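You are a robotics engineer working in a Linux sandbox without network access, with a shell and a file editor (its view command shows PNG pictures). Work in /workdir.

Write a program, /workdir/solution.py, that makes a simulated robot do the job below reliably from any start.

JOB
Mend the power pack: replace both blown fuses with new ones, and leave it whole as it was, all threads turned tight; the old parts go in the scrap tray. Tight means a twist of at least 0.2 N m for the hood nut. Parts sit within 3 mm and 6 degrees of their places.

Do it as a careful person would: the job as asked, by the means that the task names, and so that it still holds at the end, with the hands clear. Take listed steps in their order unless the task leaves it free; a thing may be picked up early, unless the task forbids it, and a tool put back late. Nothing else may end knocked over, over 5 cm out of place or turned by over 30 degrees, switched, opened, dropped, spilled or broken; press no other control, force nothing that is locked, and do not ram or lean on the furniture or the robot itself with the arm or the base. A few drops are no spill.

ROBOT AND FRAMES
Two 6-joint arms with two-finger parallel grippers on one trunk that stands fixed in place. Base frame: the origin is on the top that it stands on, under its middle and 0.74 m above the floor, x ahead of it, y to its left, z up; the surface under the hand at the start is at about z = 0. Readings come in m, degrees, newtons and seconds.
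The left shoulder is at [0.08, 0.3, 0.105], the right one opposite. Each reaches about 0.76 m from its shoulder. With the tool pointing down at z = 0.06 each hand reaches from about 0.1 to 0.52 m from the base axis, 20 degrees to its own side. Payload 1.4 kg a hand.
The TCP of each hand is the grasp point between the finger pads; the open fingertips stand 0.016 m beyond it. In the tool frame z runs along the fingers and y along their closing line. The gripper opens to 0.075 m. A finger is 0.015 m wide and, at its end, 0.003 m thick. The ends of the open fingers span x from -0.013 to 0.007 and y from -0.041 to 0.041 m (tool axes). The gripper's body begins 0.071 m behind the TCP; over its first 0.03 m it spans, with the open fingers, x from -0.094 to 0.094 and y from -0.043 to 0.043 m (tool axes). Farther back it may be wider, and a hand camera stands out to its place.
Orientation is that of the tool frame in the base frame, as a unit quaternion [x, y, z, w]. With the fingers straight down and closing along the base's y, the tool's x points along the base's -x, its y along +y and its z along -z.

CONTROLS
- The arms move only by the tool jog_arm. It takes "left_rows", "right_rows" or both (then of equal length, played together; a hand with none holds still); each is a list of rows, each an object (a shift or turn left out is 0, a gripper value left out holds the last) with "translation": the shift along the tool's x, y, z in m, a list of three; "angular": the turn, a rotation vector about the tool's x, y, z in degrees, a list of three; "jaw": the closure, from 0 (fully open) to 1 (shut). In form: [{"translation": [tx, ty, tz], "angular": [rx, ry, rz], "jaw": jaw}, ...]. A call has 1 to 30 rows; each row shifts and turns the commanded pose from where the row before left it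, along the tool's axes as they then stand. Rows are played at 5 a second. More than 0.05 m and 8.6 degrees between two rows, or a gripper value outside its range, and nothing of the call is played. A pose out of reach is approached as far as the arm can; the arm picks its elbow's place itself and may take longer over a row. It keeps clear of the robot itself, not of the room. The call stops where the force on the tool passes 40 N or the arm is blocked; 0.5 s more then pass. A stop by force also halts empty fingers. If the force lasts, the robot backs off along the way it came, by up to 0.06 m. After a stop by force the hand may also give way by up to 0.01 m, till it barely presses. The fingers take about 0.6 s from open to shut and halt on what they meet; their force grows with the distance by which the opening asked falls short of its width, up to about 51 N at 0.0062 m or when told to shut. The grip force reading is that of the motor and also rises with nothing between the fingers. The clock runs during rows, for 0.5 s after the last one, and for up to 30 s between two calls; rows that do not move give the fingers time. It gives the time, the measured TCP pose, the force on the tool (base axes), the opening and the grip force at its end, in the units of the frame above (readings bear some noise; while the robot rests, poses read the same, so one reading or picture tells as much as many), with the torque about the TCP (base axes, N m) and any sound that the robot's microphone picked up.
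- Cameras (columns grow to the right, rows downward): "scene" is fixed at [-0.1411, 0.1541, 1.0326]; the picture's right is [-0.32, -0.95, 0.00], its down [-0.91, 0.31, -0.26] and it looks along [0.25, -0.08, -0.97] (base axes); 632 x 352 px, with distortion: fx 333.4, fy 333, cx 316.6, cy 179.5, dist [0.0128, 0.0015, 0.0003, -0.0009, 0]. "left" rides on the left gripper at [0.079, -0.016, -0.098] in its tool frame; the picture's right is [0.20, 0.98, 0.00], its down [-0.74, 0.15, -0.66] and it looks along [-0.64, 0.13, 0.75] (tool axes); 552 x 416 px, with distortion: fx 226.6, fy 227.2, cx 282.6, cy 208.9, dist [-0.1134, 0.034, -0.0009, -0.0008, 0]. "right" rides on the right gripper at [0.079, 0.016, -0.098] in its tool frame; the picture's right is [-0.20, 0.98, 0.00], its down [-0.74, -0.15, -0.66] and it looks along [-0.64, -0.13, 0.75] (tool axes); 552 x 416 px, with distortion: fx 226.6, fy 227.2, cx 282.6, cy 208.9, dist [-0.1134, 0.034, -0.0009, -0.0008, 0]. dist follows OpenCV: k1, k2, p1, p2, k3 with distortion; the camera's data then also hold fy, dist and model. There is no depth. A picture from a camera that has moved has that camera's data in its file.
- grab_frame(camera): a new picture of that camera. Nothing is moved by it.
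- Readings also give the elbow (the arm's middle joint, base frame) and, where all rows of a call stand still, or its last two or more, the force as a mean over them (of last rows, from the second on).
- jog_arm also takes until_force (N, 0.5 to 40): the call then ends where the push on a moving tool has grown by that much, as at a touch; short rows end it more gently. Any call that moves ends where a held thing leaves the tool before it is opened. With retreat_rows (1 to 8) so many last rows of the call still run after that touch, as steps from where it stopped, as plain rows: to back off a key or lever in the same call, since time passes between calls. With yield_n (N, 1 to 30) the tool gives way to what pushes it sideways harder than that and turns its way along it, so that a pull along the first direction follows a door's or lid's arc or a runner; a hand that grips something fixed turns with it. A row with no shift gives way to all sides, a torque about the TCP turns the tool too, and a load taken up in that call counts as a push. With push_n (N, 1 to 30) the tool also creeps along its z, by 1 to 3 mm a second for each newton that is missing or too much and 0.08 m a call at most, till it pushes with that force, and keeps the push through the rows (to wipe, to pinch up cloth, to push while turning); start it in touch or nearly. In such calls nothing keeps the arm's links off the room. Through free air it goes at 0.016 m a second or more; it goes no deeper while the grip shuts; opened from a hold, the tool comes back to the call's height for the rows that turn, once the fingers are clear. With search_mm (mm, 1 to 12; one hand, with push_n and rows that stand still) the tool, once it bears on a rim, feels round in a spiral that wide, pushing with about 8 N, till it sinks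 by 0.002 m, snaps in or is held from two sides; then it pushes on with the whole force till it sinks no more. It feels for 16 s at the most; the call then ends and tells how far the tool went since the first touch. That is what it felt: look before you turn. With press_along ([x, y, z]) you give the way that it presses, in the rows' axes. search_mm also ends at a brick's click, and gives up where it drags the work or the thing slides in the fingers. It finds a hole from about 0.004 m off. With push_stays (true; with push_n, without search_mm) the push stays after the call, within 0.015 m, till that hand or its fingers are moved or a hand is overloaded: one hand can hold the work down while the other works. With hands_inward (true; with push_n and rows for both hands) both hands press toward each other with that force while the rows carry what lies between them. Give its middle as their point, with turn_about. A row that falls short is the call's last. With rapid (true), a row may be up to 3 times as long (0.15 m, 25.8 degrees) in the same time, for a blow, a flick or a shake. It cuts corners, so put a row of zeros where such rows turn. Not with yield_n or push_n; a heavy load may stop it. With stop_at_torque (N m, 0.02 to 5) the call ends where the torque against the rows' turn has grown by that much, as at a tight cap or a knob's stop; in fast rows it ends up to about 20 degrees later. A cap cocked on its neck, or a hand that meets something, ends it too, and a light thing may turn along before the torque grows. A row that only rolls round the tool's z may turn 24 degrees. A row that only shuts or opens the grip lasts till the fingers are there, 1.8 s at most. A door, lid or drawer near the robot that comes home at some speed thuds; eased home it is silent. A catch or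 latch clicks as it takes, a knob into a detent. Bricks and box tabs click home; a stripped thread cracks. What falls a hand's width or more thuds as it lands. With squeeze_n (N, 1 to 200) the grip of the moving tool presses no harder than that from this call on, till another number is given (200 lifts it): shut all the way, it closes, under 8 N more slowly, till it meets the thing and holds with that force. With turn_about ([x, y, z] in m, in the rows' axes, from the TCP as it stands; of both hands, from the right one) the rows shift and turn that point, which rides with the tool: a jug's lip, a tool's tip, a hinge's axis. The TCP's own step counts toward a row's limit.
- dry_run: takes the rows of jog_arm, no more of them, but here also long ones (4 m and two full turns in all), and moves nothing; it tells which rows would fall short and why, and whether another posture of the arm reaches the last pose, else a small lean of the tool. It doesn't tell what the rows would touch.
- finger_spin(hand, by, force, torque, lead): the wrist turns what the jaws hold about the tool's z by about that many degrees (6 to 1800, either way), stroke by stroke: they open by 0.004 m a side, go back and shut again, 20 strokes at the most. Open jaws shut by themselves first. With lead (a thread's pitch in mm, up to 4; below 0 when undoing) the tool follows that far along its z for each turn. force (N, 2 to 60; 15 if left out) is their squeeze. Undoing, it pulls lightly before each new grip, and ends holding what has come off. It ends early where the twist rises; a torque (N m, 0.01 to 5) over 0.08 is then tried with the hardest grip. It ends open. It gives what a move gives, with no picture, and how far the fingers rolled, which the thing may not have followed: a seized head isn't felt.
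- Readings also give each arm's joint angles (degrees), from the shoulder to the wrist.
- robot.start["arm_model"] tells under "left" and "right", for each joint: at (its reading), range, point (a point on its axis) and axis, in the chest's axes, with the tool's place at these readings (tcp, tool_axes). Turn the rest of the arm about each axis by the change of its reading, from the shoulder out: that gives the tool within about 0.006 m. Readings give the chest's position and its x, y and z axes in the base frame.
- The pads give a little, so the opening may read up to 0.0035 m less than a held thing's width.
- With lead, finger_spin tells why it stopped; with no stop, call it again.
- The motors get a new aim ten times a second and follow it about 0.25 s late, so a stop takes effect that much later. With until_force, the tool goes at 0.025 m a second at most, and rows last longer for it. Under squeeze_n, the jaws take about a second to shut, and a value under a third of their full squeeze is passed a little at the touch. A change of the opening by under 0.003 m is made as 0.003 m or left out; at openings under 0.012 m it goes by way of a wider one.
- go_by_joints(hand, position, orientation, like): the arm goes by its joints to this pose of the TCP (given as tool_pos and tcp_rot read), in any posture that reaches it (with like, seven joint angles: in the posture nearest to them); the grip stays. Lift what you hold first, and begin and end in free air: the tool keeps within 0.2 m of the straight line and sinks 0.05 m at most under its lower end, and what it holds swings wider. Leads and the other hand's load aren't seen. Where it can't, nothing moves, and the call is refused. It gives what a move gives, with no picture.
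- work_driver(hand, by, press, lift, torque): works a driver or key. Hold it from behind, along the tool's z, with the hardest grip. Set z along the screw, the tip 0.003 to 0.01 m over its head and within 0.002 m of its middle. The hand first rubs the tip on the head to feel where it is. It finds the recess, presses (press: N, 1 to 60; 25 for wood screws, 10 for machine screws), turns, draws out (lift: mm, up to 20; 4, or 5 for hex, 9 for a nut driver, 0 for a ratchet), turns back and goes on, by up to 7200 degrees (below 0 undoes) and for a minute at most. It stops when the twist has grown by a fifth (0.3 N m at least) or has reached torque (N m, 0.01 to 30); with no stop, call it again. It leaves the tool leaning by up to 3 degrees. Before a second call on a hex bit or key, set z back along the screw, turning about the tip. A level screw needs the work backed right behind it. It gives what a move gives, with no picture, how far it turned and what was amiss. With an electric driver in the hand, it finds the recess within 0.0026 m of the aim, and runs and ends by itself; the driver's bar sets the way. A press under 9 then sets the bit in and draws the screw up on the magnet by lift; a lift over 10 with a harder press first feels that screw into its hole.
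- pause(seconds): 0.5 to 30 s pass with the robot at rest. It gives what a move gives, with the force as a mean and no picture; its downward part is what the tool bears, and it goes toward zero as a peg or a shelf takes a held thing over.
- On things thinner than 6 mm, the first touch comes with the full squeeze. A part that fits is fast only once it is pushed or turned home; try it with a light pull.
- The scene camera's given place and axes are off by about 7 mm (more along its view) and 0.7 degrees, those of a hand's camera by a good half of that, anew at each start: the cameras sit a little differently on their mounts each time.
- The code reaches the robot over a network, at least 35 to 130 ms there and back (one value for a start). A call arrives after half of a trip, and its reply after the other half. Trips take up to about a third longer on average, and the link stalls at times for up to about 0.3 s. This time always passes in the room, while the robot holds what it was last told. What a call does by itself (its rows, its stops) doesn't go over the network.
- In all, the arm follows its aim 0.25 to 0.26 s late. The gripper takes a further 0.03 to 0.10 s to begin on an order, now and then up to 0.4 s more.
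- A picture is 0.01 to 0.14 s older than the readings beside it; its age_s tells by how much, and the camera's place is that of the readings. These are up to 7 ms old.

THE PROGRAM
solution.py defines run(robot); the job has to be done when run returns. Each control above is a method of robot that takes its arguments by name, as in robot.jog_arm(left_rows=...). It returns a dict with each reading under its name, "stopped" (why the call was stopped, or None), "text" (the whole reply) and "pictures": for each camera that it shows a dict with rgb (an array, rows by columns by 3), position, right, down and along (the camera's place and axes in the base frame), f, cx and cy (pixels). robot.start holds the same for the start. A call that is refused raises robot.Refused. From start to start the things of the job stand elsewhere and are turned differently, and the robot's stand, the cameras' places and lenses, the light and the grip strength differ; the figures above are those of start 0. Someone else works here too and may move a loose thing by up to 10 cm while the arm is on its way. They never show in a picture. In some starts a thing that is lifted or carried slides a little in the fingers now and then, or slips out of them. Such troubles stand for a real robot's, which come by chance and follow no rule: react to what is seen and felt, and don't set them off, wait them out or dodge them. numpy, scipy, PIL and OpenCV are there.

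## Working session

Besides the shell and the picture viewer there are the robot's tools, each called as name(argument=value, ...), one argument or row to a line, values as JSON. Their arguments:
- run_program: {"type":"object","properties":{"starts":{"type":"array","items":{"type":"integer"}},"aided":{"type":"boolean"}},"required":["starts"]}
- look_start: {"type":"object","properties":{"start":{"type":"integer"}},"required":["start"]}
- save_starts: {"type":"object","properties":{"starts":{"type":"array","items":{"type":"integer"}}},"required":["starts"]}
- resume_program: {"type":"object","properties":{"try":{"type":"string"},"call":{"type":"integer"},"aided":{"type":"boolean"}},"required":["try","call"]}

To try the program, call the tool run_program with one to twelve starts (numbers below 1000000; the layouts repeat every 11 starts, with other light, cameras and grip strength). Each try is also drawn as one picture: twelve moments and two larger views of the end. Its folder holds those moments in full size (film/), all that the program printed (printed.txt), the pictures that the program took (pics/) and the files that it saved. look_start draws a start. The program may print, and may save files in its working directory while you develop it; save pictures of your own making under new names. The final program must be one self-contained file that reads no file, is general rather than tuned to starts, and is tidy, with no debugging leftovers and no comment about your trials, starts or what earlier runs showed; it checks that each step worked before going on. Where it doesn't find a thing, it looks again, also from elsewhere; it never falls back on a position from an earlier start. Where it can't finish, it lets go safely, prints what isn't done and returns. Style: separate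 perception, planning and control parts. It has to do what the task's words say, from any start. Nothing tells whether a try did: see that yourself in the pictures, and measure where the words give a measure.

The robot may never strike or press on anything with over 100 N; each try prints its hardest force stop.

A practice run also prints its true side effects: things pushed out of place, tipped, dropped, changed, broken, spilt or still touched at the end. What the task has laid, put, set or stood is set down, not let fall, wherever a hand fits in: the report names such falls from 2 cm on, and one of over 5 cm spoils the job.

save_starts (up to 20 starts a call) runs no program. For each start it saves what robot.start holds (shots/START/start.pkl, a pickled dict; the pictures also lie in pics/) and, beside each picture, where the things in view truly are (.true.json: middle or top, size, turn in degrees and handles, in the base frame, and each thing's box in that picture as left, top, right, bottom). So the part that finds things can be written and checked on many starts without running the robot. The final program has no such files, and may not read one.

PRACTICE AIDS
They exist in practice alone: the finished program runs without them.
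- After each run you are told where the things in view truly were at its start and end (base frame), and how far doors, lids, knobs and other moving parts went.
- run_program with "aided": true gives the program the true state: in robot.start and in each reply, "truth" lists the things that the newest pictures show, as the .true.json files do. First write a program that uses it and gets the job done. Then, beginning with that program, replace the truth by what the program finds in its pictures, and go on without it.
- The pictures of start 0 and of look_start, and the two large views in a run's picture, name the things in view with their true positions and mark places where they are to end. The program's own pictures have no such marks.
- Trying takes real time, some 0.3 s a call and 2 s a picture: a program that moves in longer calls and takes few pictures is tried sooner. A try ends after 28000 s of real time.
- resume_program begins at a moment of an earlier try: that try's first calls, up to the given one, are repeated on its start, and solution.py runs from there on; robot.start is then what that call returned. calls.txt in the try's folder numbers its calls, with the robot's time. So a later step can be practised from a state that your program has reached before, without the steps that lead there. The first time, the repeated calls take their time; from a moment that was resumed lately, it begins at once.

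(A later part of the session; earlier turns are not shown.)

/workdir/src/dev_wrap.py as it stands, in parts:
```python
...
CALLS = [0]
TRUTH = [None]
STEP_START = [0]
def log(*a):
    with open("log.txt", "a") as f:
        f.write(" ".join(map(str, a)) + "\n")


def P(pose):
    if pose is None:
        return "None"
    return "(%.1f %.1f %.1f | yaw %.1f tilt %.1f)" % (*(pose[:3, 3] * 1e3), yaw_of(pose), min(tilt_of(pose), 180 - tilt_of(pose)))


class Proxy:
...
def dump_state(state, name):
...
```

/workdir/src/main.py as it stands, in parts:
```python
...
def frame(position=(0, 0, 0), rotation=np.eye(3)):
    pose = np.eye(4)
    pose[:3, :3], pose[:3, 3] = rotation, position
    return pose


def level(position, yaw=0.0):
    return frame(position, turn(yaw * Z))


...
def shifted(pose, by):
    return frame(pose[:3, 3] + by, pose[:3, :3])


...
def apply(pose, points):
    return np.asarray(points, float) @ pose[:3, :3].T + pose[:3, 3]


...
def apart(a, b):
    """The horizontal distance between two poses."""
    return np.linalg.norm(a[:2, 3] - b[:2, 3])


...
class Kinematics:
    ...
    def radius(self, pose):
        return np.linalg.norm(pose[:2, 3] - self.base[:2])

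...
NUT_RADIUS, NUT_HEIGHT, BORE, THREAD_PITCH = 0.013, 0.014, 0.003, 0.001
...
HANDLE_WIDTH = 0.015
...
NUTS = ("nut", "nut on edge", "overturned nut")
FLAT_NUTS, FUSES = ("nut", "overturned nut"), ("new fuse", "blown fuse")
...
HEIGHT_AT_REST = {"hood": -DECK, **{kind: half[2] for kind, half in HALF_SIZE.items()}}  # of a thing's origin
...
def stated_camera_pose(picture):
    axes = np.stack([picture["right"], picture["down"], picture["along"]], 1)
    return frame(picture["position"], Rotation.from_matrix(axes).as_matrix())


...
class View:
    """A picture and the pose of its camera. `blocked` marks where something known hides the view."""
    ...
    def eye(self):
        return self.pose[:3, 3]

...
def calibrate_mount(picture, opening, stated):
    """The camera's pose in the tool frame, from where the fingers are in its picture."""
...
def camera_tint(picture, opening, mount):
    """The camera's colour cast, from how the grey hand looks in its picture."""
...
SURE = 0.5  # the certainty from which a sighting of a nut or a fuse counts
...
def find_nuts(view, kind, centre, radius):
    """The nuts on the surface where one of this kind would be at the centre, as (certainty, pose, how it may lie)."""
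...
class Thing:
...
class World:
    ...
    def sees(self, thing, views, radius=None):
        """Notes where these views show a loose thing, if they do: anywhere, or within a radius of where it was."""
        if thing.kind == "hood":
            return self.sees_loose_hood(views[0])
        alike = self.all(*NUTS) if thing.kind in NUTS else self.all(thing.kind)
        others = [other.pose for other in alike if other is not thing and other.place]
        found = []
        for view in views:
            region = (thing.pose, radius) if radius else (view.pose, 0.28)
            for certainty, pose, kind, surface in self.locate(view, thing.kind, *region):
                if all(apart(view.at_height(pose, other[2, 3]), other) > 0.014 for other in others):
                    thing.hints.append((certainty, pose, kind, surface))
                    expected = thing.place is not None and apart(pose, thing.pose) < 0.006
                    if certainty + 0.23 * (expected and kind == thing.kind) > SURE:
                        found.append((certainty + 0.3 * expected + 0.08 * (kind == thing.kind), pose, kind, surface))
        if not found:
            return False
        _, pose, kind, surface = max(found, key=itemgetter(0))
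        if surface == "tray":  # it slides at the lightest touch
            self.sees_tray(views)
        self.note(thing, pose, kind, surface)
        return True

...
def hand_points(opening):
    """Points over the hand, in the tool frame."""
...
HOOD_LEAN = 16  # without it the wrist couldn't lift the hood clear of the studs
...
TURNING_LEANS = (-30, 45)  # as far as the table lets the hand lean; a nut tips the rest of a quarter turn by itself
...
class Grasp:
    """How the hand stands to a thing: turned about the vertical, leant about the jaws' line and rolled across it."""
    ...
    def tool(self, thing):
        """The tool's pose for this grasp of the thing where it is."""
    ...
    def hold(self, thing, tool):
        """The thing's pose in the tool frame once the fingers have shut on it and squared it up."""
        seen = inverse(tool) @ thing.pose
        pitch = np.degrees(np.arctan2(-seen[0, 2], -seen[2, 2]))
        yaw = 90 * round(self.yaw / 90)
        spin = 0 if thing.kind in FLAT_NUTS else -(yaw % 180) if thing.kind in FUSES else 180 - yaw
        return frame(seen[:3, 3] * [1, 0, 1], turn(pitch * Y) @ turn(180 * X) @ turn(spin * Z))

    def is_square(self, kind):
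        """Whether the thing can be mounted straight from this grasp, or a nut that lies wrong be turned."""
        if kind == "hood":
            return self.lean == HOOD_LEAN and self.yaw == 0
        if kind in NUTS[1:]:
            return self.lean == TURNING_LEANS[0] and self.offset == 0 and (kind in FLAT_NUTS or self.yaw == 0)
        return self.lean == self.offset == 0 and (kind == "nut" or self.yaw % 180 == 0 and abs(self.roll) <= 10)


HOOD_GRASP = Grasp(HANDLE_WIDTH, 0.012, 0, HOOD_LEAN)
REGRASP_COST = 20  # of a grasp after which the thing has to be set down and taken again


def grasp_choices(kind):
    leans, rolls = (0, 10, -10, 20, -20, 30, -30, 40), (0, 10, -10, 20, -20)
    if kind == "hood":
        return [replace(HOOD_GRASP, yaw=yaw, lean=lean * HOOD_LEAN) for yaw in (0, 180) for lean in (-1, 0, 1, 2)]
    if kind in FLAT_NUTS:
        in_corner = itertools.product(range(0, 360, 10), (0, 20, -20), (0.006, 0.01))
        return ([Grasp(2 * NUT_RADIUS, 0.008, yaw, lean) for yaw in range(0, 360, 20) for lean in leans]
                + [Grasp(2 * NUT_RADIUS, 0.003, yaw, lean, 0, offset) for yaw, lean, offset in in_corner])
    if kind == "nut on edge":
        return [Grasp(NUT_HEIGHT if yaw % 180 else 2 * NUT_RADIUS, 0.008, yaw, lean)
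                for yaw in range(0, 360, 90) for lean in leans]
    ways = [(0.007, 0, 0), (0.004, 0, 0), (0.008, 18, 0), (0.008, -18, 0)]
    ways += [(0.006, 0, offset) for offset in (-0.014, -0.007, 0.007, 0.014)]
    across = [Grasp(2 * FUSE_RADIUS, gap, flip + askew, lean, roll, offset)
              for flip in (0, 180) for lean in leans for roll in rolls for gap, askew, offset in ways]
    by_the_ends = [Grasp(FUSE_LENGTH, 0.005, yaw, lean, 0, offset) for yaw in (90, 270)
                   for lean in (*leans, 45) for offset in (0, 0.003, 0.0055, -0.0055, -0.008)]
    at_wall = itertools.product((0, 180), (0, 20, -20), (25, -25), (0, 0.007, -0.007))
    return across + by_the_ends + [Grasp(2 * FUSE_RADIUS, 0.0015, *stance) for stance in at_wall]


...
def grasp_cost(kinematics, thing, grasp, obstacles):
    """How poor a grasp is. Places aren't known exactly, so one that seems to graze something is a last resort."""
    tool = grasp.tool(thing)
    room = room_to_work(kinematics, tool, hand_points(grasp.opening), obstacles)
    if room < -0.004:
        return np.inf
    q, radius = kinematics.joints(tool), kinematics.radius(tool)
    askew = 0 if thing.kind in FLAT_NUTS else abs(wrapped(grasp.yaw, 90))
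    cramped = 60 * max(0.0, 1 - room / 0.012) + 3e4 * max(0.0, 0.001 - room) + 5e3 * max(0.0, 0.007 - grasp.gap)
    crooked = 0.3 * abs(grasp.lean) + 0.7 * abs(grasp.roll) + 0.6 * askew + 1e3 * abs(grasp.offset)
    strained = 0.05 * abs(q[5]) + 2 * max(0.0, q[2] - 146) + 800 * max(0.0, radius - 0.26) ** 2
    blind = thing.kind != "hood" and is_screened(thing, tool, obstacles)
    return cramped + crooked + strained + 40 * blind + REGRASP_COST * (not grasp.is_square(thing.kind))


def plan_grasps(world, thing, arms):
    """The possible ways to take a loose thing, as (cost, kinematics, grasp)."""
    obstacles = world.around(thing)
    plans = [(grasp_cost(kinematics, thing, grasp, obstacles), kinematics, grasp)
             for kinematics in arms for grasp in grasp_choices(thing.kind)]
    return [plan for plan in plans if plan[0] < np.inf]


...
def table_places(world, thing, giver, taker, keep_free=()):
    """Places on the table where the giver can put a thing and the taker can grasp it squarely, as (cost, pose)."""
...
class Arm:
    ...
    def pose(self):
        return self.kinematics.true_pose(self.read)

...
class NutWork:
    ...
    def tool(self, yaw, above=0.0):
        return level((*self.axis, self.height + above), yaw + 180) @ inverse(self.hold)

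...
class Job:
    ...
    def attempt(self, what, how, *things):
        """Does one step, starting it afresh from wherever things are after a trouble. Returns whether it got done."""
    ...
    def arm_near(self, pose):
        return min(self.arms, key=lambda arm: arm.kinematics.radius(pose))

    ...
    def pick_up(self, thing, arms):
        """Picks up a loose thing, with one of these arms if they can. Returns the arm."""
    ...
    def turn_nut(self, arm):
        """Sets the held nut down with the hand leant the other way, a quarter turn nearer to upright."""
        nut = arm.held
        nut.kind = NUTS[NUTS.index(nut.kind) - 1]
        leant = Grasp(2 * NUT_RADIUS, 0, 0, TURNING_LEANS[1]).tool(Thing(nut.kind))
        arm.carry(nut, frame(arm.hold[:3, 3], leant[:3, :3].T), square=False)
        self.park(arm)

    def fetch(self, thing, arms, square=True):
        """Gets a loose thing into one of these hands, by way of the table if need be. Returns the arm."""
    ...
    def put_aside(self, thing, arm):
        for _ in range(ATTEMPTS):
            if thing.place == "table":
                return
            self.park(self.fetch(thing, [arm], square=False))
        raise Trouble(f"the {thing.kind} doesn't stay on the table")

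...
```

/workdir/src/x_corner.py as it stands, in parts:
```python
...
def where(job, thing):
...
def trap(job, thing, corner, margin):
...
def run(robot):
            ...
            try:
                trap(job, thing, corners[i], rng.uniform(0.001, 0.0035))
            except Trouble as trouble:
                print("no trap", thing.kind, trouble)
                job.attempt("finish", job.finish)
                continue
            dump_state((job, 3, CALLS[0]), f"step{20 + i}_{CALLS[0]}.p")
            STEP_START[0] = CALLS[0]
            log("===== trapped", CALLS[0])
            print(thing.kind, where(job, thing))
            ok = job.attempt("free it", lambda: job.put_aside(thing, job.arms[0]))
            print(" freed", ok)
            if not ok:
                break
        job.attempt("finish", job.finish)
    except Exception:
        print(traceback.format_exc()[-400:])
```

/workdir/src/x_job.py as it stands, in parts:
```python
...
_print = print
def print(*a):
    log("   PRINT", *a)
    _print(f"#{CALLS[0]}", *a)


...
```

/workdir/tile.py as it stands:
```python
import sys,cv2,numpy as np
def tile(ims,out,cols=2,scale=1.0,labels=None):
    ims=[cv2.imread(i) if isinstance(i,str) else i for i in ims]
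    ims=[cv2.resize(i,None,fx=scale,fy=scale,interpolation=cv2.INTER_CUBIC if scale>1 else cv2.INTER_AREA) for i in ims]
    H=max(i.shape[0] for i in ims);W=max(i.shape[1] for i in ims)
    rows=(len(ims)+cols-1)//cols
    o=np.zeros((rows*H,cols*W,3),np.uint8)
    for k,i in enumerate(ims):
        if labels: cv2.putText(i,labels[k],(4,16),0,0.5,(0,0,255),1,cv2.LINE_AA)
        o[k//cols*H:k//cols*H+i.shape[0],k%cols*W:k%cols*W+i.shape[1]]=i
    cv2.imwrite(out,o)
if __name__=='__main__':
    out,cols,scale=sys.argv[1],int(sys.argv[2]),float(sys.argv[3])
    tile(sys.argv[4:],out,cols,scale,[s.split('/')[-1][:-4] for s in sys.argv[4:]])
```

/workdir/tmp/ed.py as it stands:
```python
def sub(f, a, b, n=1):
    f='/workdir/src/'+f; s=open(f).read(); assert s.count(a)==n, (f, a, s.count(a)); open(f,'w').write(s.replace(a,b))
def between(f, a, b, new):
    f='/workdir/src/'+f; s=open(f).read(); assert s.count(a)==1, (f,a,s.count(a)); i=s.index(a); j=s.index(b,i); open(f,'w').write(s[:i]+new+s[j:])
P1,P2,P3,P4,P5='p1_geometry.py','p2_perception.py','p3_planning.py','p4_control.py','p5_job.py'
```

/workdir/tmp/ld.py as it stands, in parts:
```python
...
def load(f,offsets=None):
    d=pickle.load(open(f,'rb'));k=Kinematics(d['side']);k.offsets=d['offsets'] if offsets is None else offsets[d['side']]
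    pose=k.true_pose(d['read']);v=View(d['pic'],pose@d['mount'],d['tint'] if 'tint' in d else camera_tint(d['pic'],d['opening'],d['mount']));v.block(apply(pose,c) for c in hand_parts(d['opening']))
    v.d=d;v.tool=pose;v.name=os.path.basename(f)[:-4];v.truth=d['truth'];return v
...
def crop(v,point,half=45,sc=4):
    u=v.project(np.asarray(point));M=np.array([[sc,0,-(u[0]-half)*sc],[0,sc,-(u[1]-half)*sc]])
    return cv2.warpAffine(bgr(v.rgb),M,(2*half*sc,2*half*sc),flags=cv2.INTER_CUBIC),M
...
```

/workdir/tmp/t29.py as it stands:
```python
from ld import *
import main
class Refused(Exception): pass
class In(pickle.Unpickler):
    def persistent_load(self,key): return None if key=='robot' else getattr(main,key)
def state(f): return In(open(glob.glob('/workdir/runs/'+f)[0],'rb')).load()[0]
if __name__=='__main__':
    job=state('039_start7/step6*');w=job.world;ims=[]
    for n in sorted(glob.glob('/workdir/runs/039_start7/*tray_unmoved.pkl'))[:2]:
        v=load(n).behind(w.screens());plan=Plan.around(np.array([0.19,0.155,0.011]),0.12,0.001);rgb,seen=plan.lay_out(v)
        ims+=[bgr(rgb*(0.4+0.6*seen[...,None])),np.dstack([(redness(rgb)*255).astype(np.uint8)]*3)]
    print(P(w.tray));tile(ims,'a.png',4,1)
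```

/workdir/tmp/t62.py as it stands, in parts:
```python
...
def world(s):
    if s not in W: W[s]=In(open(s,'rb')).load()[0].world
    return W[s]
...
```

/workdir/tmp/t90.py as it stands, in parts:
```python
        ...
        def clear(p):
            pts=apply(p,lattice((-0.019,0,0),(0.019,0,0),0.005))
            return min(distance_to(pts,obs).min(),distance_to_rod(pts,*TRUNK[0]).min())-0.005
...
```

```bash
cd /workdir/tmp; cat > raw.py <<'E'
from ld import *
from PIL import Image
def pic(run,n,side):
    f='/workdir/runs/%s/pics/%03d_%s'%(run,n,side)
    d=json.load(open(f+'.json'));d['rgb']=np.array(Image.open(f+'.png').convert('RGB'));return d
_t={}
def rawview(run,n,side='left'):
    d=pic(run,n,side)
    if (run,side) not in _t:
        p0=pic(run,0,side);s=1 if side=='left' else -1
        ax=np.array([[0.2*s,0.98,0],[-0.74,0.15*s,-0.66],[-0.64,0.13*s,0.75]]).T
        m=calibrate_mount(p0,0.0749,frame((0.079,-0.016*s,-0.098),Rotation.from_matrix(ax).as_matrix()));_t[run,side]=camera_tint(p0,0.0749,m)
    return View(d,stated_camera_pose(d),_t[run,side])
E
cat > t155.py <<'E'
from raw import *
ims=[]
for n in (148,504,507,510,537,540,544,547,554,583,586,589):
    v=rawview('061_start143',n)
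    c=v.eye+v.pose[:3,2]*0.13 if n in (537,) else v.eye+v.pose[:3,2]*(0.007-v.eye[2])/v.pose[2,2]
    c[2]=0.007
    f=find_nuts(v,'nut',c,0.08)
    f=sorted(f,key=lambda x:-x[0])[:3]
    print(n,[(k,round(float(s),2)) for s,p,k in f])
    ims.append(crop(v,f[0][1][:3,3] if f else c,30,5)[0])
tile(ims,'a.png',6,1)
E
python3 t155.py
```

```text
148 [('nut', 0.88), ('overturned nut', 0.8), ('nut on edge', 0.61)]
504 [('nut', 0.73), ('overturned nut', 0.72), ('nut on edge', 0.36)]
507 [('overturned nut', 0.47), ('nut', 0.47), ('nut on edge', 0.16)]
510 [('nut', 0.89), ('overturned nut', 0.85), ('nut on edge', 0.47)]
537 [('nut on edge', 0.68), ('nut', 0.65), ('nut on edge', 0.64)]
540 [('nut on edge', 0.89), ('overturned nut', 0.57), ('nut', 0.55)]
544 [('nut on edge', 0.88), ('overturned nut', 0.57), ('nut', 0.56)]
547 [('nut on edge', 0.98), ('overturned nut', 0.61), ('nut', 0.59)]
554 [('nut on edge', 0.98), ('nut', 0.63), ('overturned nut', 0.63)]
583 [('nut on edge', 0.86), ('overturned nut', 0.59), ('nut', 0.57)]
586 [('nut on edge', 0.62), ('overturned nut', 0.39), ('nut', 0.38)]
589 [('nut on edge', 0.62), ('overturned nut', 0.39), ('nut', 0.37)]
```

View /workdir/tmp/a.png

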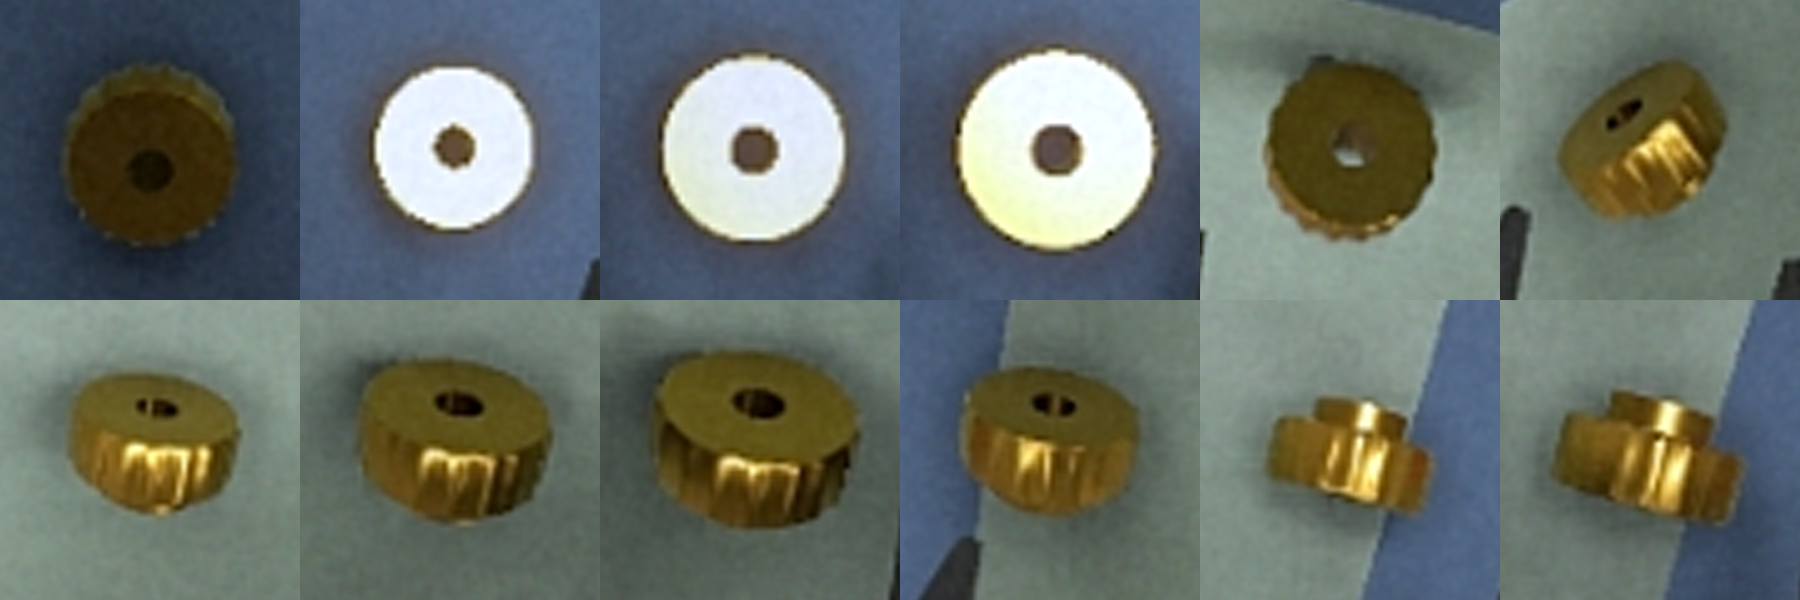

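```bash
cd /workdir/tmp; cat > t156.py <<'E'
from raw import *
ims=[]
for n in (678,694,722,725,739,765,775,792,799,822,875,895,898,945,964,967,1016,1041,1044,1098):
    v=rawview('061_start143',n)
    im=cv2.resize(bgr(v.rgb[100:260,190:370]),None,fx=2,fy=2,interpolation=cv2.INTER_CUBIC)
    cv2.putText(im,'%d z%.2f'%(n,v.pose[2,2]),(3,20),0,0.7,(0,255,255),2);ims.append(im)
    print(n,v.eye.round(3),v.pose[:3,2].round(2))
tile(ims,'a.png',5,1)
E
python3 t156.py; ls ../runs/061_start143/pics | grep left.png | sort -n | tail -14 | tr '\n' ' '; grep -n "turn\|slipped" ../src/x_flip.py | head
```

```text
678 [0.257 0.258 0.155] [ 0.13  0.18 -0.98]
694 [0.258 0.256 0.158] [ 0.12  0.18 -0.98]
722 [0.205 0.303 0.06 ] [ 0.99  0.13 -0.03]
725 [0.284 0.246 0.173] [ 0.39  0.53 -0.76]
739 [0.306 0.388 0.126] [ 0.36 -0.57 -0.73]
765 [0.162 0.275 0.256] [ 0.71  0.07 -0.7 ]
775 [0.302 0.287 0.156] [ 0.17  0.14 -0.98]
792 [0.161 0.273 0.256] [ 0.71  0.07 -0.7 ]
799 [0.314 0.276 0.156] [ 0.13  0.17 -0.98]
822 [0.158 0.26  0.06 ] [ 0.99  0.12 -0.02]
875 [0.289 0.358 0.152] [ 0.15 -0.2  -0.97]
895 [0.225 0.352 0.063] [ 0.61 -0.79 -0.05]
898 [0.226 0.26  0.169] [ 0.67 -0.11 -0.73]
945 [0.18  0.306 0.154] [ 0.2   0.12 -0.97]
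964 [0.282 0.265 0.066] [ 0.14 -0.99 -0.05]
967 [0.216 0.157 0.17 ] [ 0.63 -0.23 -0.74]
1016 [0.303 0.138 0.16 ] [-0.03  0.2  -0.98]
1041 [0.24  0.33  0.062] [ 0.92 -0.38 -0.03]
1044 [0.283 0.247 0.172] [ 0.63  0.23 -0.74]
1098 [0.255 0.277 0.156] [ 0.1   0.19 -0.98]
1051_left.png 1056_left.png 1084_left.png 1090_left.png 1094_left.png 1098_left.png 1118_left.png 1121_left.png 1125_left.png 1131_left.png 1136_left.png 1153_left.png 1157_left.png 1159_left.png 23:        nut.kind = "overturned nut"
24:        job.turn_nut(arm)
25:        say(job, "turned once")
29:        job.turn_nut(arm)
30:        say(job, "turned twice")
31:        _turn = Job.turn_nut
33:        def turn_nut(self, arm):
34:            _turn(self, arm)
36:        Job.turn_nut = turn_nut
```

View /workdir/tmp/a.png

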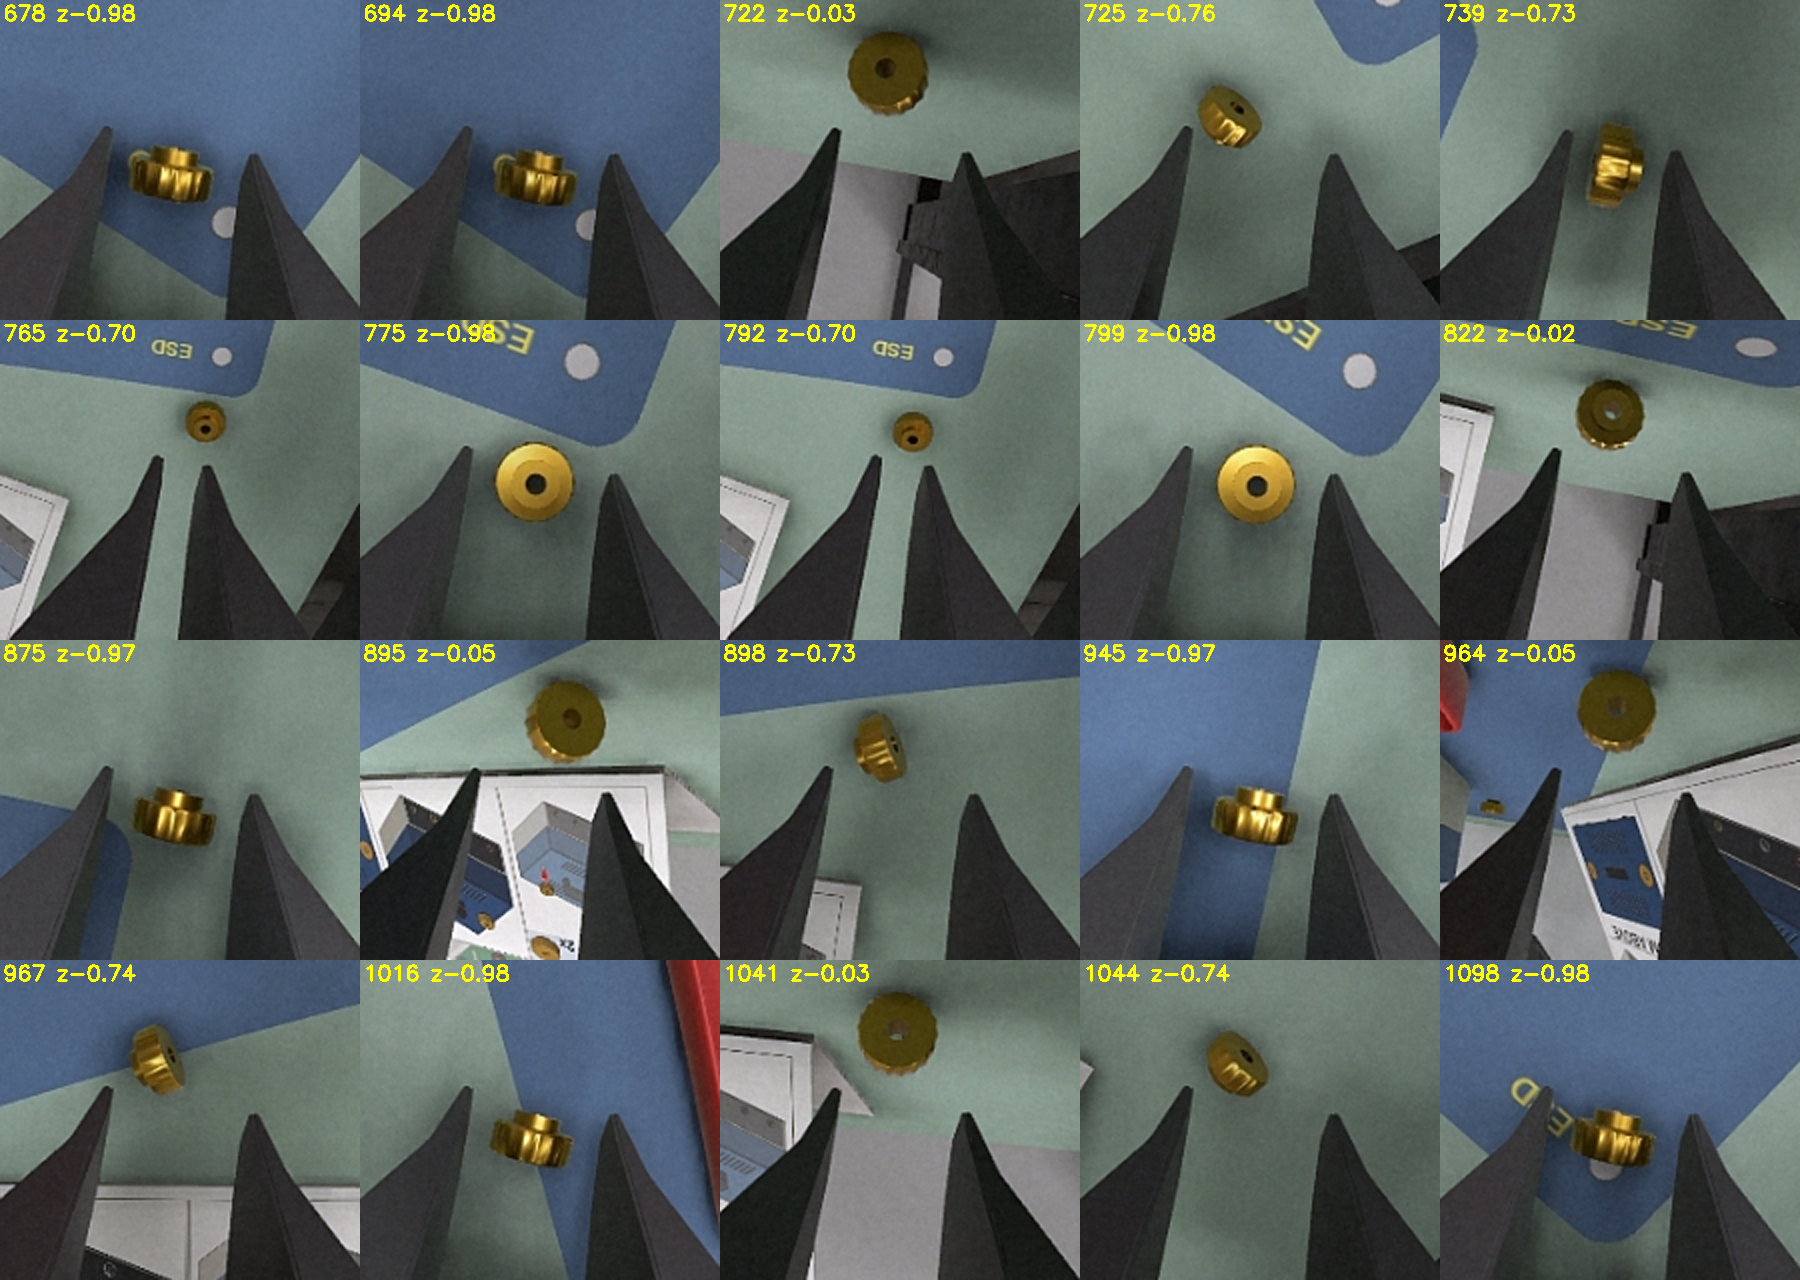

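```bash
cd /workdir/src; cat x_flip.py; cat build.py; ls /workdir/runs | cut -d_ -f1 | uniq -c | tail -22 | tr '\n' ' '; grep -l "turned twice" /workdir/runs/*/printed.txt | head -30
```

```text
exec(open('/workdir/src/x_job.py').read().replace("RESUME = None", "RESUME = None"))
STATE = '/workdir/runs/049_start55/step4_124.p'


def say(job, tag):
    nut = job.nuts[0]
    job.arms[0].look()
    _print(tag, nut.kind, nut.place, P(nut.pose), [(np.round(o["centre"], 4).tolist(), o["yaw"], o["tilt"]) for o in TRUTH[0] or [] if "nut" in o["name"] and "centre" in o])


def run(robot):
    robot = Proxy(robot)
    job, first, CALLS[0] = load_state(STATE, robot)
    STEP_START[0] = CALLS[0] + 400
    nut = job.nuts[0]
    choices = grasp_choices
    g = globals()
    try:
        say(job, "begin")
        g["grasp_choices"] = lambda kind: [c for c in choices(kind) if c.lean == -30]
        arm = job.pick_up(nut, job.arms[:1])
        g["grasp_choices"] = choices
        nut.kind = "overturned nut"
        job.turn_nut(arm)
        say(job, "turned once")
        g["grasp_choices"] = lambda kind: [c for c in choices(kind) if c.lean == -30 and c.yaw == 180]
        arm = job.pick_up(nut, job.arms[:1])
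        g["grasp_choices"] = choices
        job.turn_nut(arm)
        say(job, "turned twice")
        _turn = Job.turn_nut

        def turn_nut(self, arm):
            _turn(self, arm)
            say(job, "righting")
        Job.turn_nut = turn_nut
        arm = job.fetch(nut, job.arms[:1])
        say(job, "fetched")
    except Exception:
        _print(traceback.format_exc()[-600:])
import glob,sys,os
os.chdir('/workdir/src')
s=''.join(open(f).read() for f in sorted(glob.glob('p[0-9]_*.py'))).rstrip()+'\n'
open('main.py','w').write(s)
if 'final' in sys.argv: open('/workdir/solution.py','w').write(s)
elif len(sys.argv)>1: open('/workdir/solution.py','w').write(s+open('dev_wrap.py').read()+'\n'+open(sys.argv[1]).read())
     10 040       1 041       1 042       1 043       1 044      11 045      11 046       1 047       6 048      11 049      11 050       1 051       1 052      11 053       1 054      11 055       1 056       1 057      12 058      11 059       8 060      12 061 /workdir/runs/052_start55/printed.txt
```

```bash
cd /workdir/src; PYTHONPATH=/workdir/tmp python3 - <<'E'
from ed import *
sub(P2,"""                    expected = thing.place is not None and apart(pose, thing.pose) < 0.006
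                    if certainty + 0.23 * (expected and kind == thing.kind) > SURE:
                        found.append((certainty + 0.3 * expected + 0.08 * (kind == thing.kind), pose, kind, surface))""",
"""                    moved, same = apart(pose, thing.pose) if thing.place else np.inf, kind == thing.kind
                    if certainty + 0.23 * (same and moved < 0.008) > SURE:
                        found.append((certainty + 0.3 * max(0.0, 1 - moved / 0.04) + 0.08 * same, pose, kind, surface))""",1)
sub(P3,"""        if kind in NUTS[1:]:
            return self.lean == TURNING_LEANS[0] and self.offset == 0 and (kind in FLAT_NUTS or self.yaw == 0)
""","""        if kind in TURNING_GRASPS:
            return (replace(self, yaw=0) if kind in FLAT_NUTS else self) == TURNING_GRASPS[kind]
""",1)
sub(P3,"""HOOD_GRASP = Grasp(HANDLE_WIDTH, 0.012, 0, HOOD_LEAN)
""","""HOOD_GRASP = Grasp(HANDLE_WIDTH, 0.012, 0, HOOD_LEAN)
# With these offsets a nut is just over the table when the hand has leant the other way, so that it doesn't tumble.
TURNING_GRASPS = {kind: Grasp(2 * NUT_RADIUS, 0.008, 0, TURNING_LEANS[0], 0, offset)
                  for kind, offset in (("nut on edge", 0.009), ("overturned nut", 0))}
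""",1)
sub(P3,"""        return [Grasp(NUT_HEIGHT if yaw % 180 else 2 * NUT_RADIUS, 0.008, yaw, lean)
                for yaw in range(0, 360, 90) for lean in leans]""","""        return [TURNING_GRASPS[kind]] + [Grasp(NUT_HEIGHT if yaw % 180 else 2 * NUT_RADIUS, 0.008, yaw, lean)
                                         for yaw in range(0, 360, 90) for lean in leans]""",1)
sub(P3,"""    return cramped + crooked + strained + 40 * blind + REGRASP_COST * (not grasp.is_square(thing.kind))""",
"""    if thing.kind in TURNING_GRASPS:
        crooked = 0 if grasp.is_square(thing.kind) else crooked + REGRASP_COST
    return cramped + crooked + strained + 40 * blind + REGRASP_COST * (not grasp.is_square(thing.kind))""",1)
E
cat > x_turn.py <<'E'
exec(open('/workdir/src/x_corner.py').read())


def say(job, nut, tag):
    near = [o for o in TRUTH[0] or [] if "nut" in o["name"] and "centre" in o]
    near.sort(key=lambda o: np.linalg.norm(np.array(o["centre"]) - nut.pose[:3, 3]))
    t = "t%s" % near[0]["tilt"] if near else "?"
    log("   SAY", tag, nut.kind, P(nut.pose), near and (near[0]["centre"], near[0]["yaw"], t))
    return f"{tag}:{dict(zip(NUTS, 'UEO'))[nut.kind]}/{t}"


def run(robot):
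    robot = Proxy(robot)
    rng = np.random.default_rng(int(np.asarray(robot.start["pictures"]["scene"]["rgb"]).sum()))
    job = Job(robot)
    g, choices, notes = globals(), grasp_choices, []
    _turn, _park = Job.turn_nut, Job.park

    def park(self, arm, taker=None):
        import sys
        thing, square = arm.held, arm.is_square
        _park(self, arm, taker)
        if thing.kind in NUTS:
            notes.append(say(self, thing, "turn" if sys._getframe(1).f_code.co_name == "turn_nut" else "park"))
    Job.park = park

    def fake(nut, arm, times):
        try:
            g["grasp_choices"] = lambda kind: [c for c in choices(kind) if c.lean == -30 and c.offset == 0]
            arm = job.pick_up(nut, [arm])
            g["grasp_choices"] = choices
            nut.kind = "overturned nut"
            job.turn_nut(arm)
            if times > 1 and nut.kind == "nut on edge":
                g["grasp_choices"] = lambda kind: [replace(TURNING_GRASPS["nut on edge"], yaw=180)]
                arm = job.pick_up(nut, [arm])
                g["grasp_choices"] = choices
                job.turn_nut(arm)
        except Trouble as trouble:
            notes.append(f"({trouble})")
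            job.attempt("clear", job.get_clear)
        g["grasp_choices"] = choices

    try:
        which = int(rng.integers(2))
        steps = job.steps()
        for i, (what, how, *things) in enumerate(steps[:3] + [steps[3 + which]]):
            STEP_START[0] = CALLS[0]
            log("=====", i, what, "call", CALLS[0])
            if not job.attempt(what, how, *things):
                return print("FAILED", what)
        nut = job.nuts[which]
        arm = job.arm_near(job.world.pack @ nut.seat)
        job.views, views = [], job.views
        for times in (1, 2, 1):
            STEP_START[0] = CALLS[0]
            log("===== fake", times, CALLS[0])
            fake(nut, arm, times)
            STEP_START[0] = CALLS[0]
            dump_state((job, 3, CALLS[0]), f"step30_{CALLS[0]}.p")
            log("===== right it", CALLS[0])
            notes.append("|")
            start = CALLS[0]
            ok = job.attempt("right it", lambda: job.park(job.fetch(nut, [arm])))
            _print(arm.side[0], *notes, ok, CALLS[0] - start)
            notes.clear()
            if not ok:
                break
        fuse = min(job.new, key=lambda fuse: job.arms[0].kinematics.radius(fuse.pose))
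        STEP_START[0] = CALLS[0]
        try:
            trap(job, fuse, rng.permutation([(1, 1), (1, -1), (-1, 1), (-1, -1)])[0], rng.uniform(0.001, 0.003))
            dump_state((job, 3, CALLS[0]), f"step22_{CALLS[0]}.p")
            STEP_START[0] = CALLS[0]
            log("===== trapped", CALLS[0])
            print(fuse.kind, where(job, fuse))
            print(" freed", job.attempt("free it", lambda: job.put_aside(fuse, job.arms[0])))
        except Trouble as trouble:
            print("no trap", trouble)
        job.attempt("finish", job.finish)
    except Exception:
        print(notes, traceback.format_exc()[-300:])
E
python3 build.py; awk 'length>120' main.py; grep -n "too many" -B3 dev_wrap.py; cd ../tmp; cat > t157.py <<'E'
from t29 import *
job=state('060_start95/step20*');w=job.world;n=job.nuts[0];k=job.arms[0].kinematics
for kind in NUTS[1:]:
  for yaw in range(0,360,45):
    n.kind=kind;n.pose=level((0.31,0.3,HEIGHT_AT_REST[kind]),yaw);n.place='table'
    pl=sorted(plan_grasps(w,n,[k]),key=lambda p:p[0])
    print(kind,yaw,['%.0f y%d l%d o%d %s'%(co,g.yaw,g.lean,g.offset*1e3,g.is_square(kind)) for co,k,g in pl[:2]])
  g=TURNING_GRASPS[kind];n.pose=level((0.31,0.3,HEIGHT_AT_REST[kind]),0);tool=g.tool(n)
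  low=apply(tool,hand_points(0.042))[:,2].min();tool=shifted(tool,-low*Z);h=g.hold(n,tool)
  leant=Grasp(2*NUT_RADIUS,0,0,TURNING_LEANS[1]).tool(Thing('nut'))
  print('low',low,'hold',h[:3,3],'centre over lowest point at 45:',(leant[:3,:3]@h[:3,3])[2]-(hand_points(0.038)@leant[:3,:3].T)[:,2].min())
t0=time.time();n.kind='nut on edge';print(len(table_places(w,n,k,k)),time.time()-t0)
E
python3 t157.py
```

```text
31-            CALLS[0] += 1
32-            STEP_START[0] += name == "dry_run"
33-            if CALLS[0] > STEP_START[0] + 260:
34:                raise RuntimeError("too many calls in this step")
nut on edge 0 ['0 y0 l-30 o9 True', '40 y0 l0 o0 False']
nut on edge 45 ['42 y0 l0 o0 False', '42 y270 l0 o0 False']
nut on edge 90 ['40 y270 l0 o0 False', '43 y270 l10 o0 False']
nut on edge 135 ['42 y180 l0 o0 False', '42 y270 l0 o0 False']
nut on edge 180 ['40 y180 l0 o0 False', '43 y180 l10 o0 False']
nut on edge 225 ['42 y90 l0 o0 False', '42 y180 l0 o0 False']
nut on edge 270 ['40 y90 l0 o0 False', '43 y90 l10 o0 False']
nut on edge 315 ['1 y0 l-30 o9 True', '42 y0 l0 o0 False']
low 0.0014916697508022998 hold [0.004  0.     0.0058] centre over lowest point at 45: 0.008804724208623778
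overturned nut 0 ['0 y0 l-30 o0 True', '1 y20 l-30 o0 True']
overturned nut 45 ['0 y320 l-30 o0 True', '0 y300 l-30 o0 True']
overturned nut 90 ['0 y280 l-30 o0 True', '0 y260 l-30 o0 True']
overturned nut 135 ['0 y220 l-30 o0 True', '0 y240 l-30 o0 True']
overturned nut 180 ['0 y180 l-30 o0 True', '1 y160 l-30 o0 True']
overturned nut 225 ['0 y140 l-30 o0 True', '0 y120 l-30 o0 True']
overturned nut 270 ['0 y100 l-30 o0 True', '0 y80 l-30 o0 True']
overturned nut 315 ['0 y40 l-30 o0 True', '0 y60 l-30 o0 True']
low 0.0006878221735089306 hold [-0.0042  0.      0.008 ] centre over lowest point at 45: 0.013047364895743086
240 2.0083584785461426
```

```bash
cd /workdir/src; python3 build.py x_turn.py; python3 -c "import ast;ast.parse(open('/workdir/solution.py').read())"
```

```text
(no output)
```

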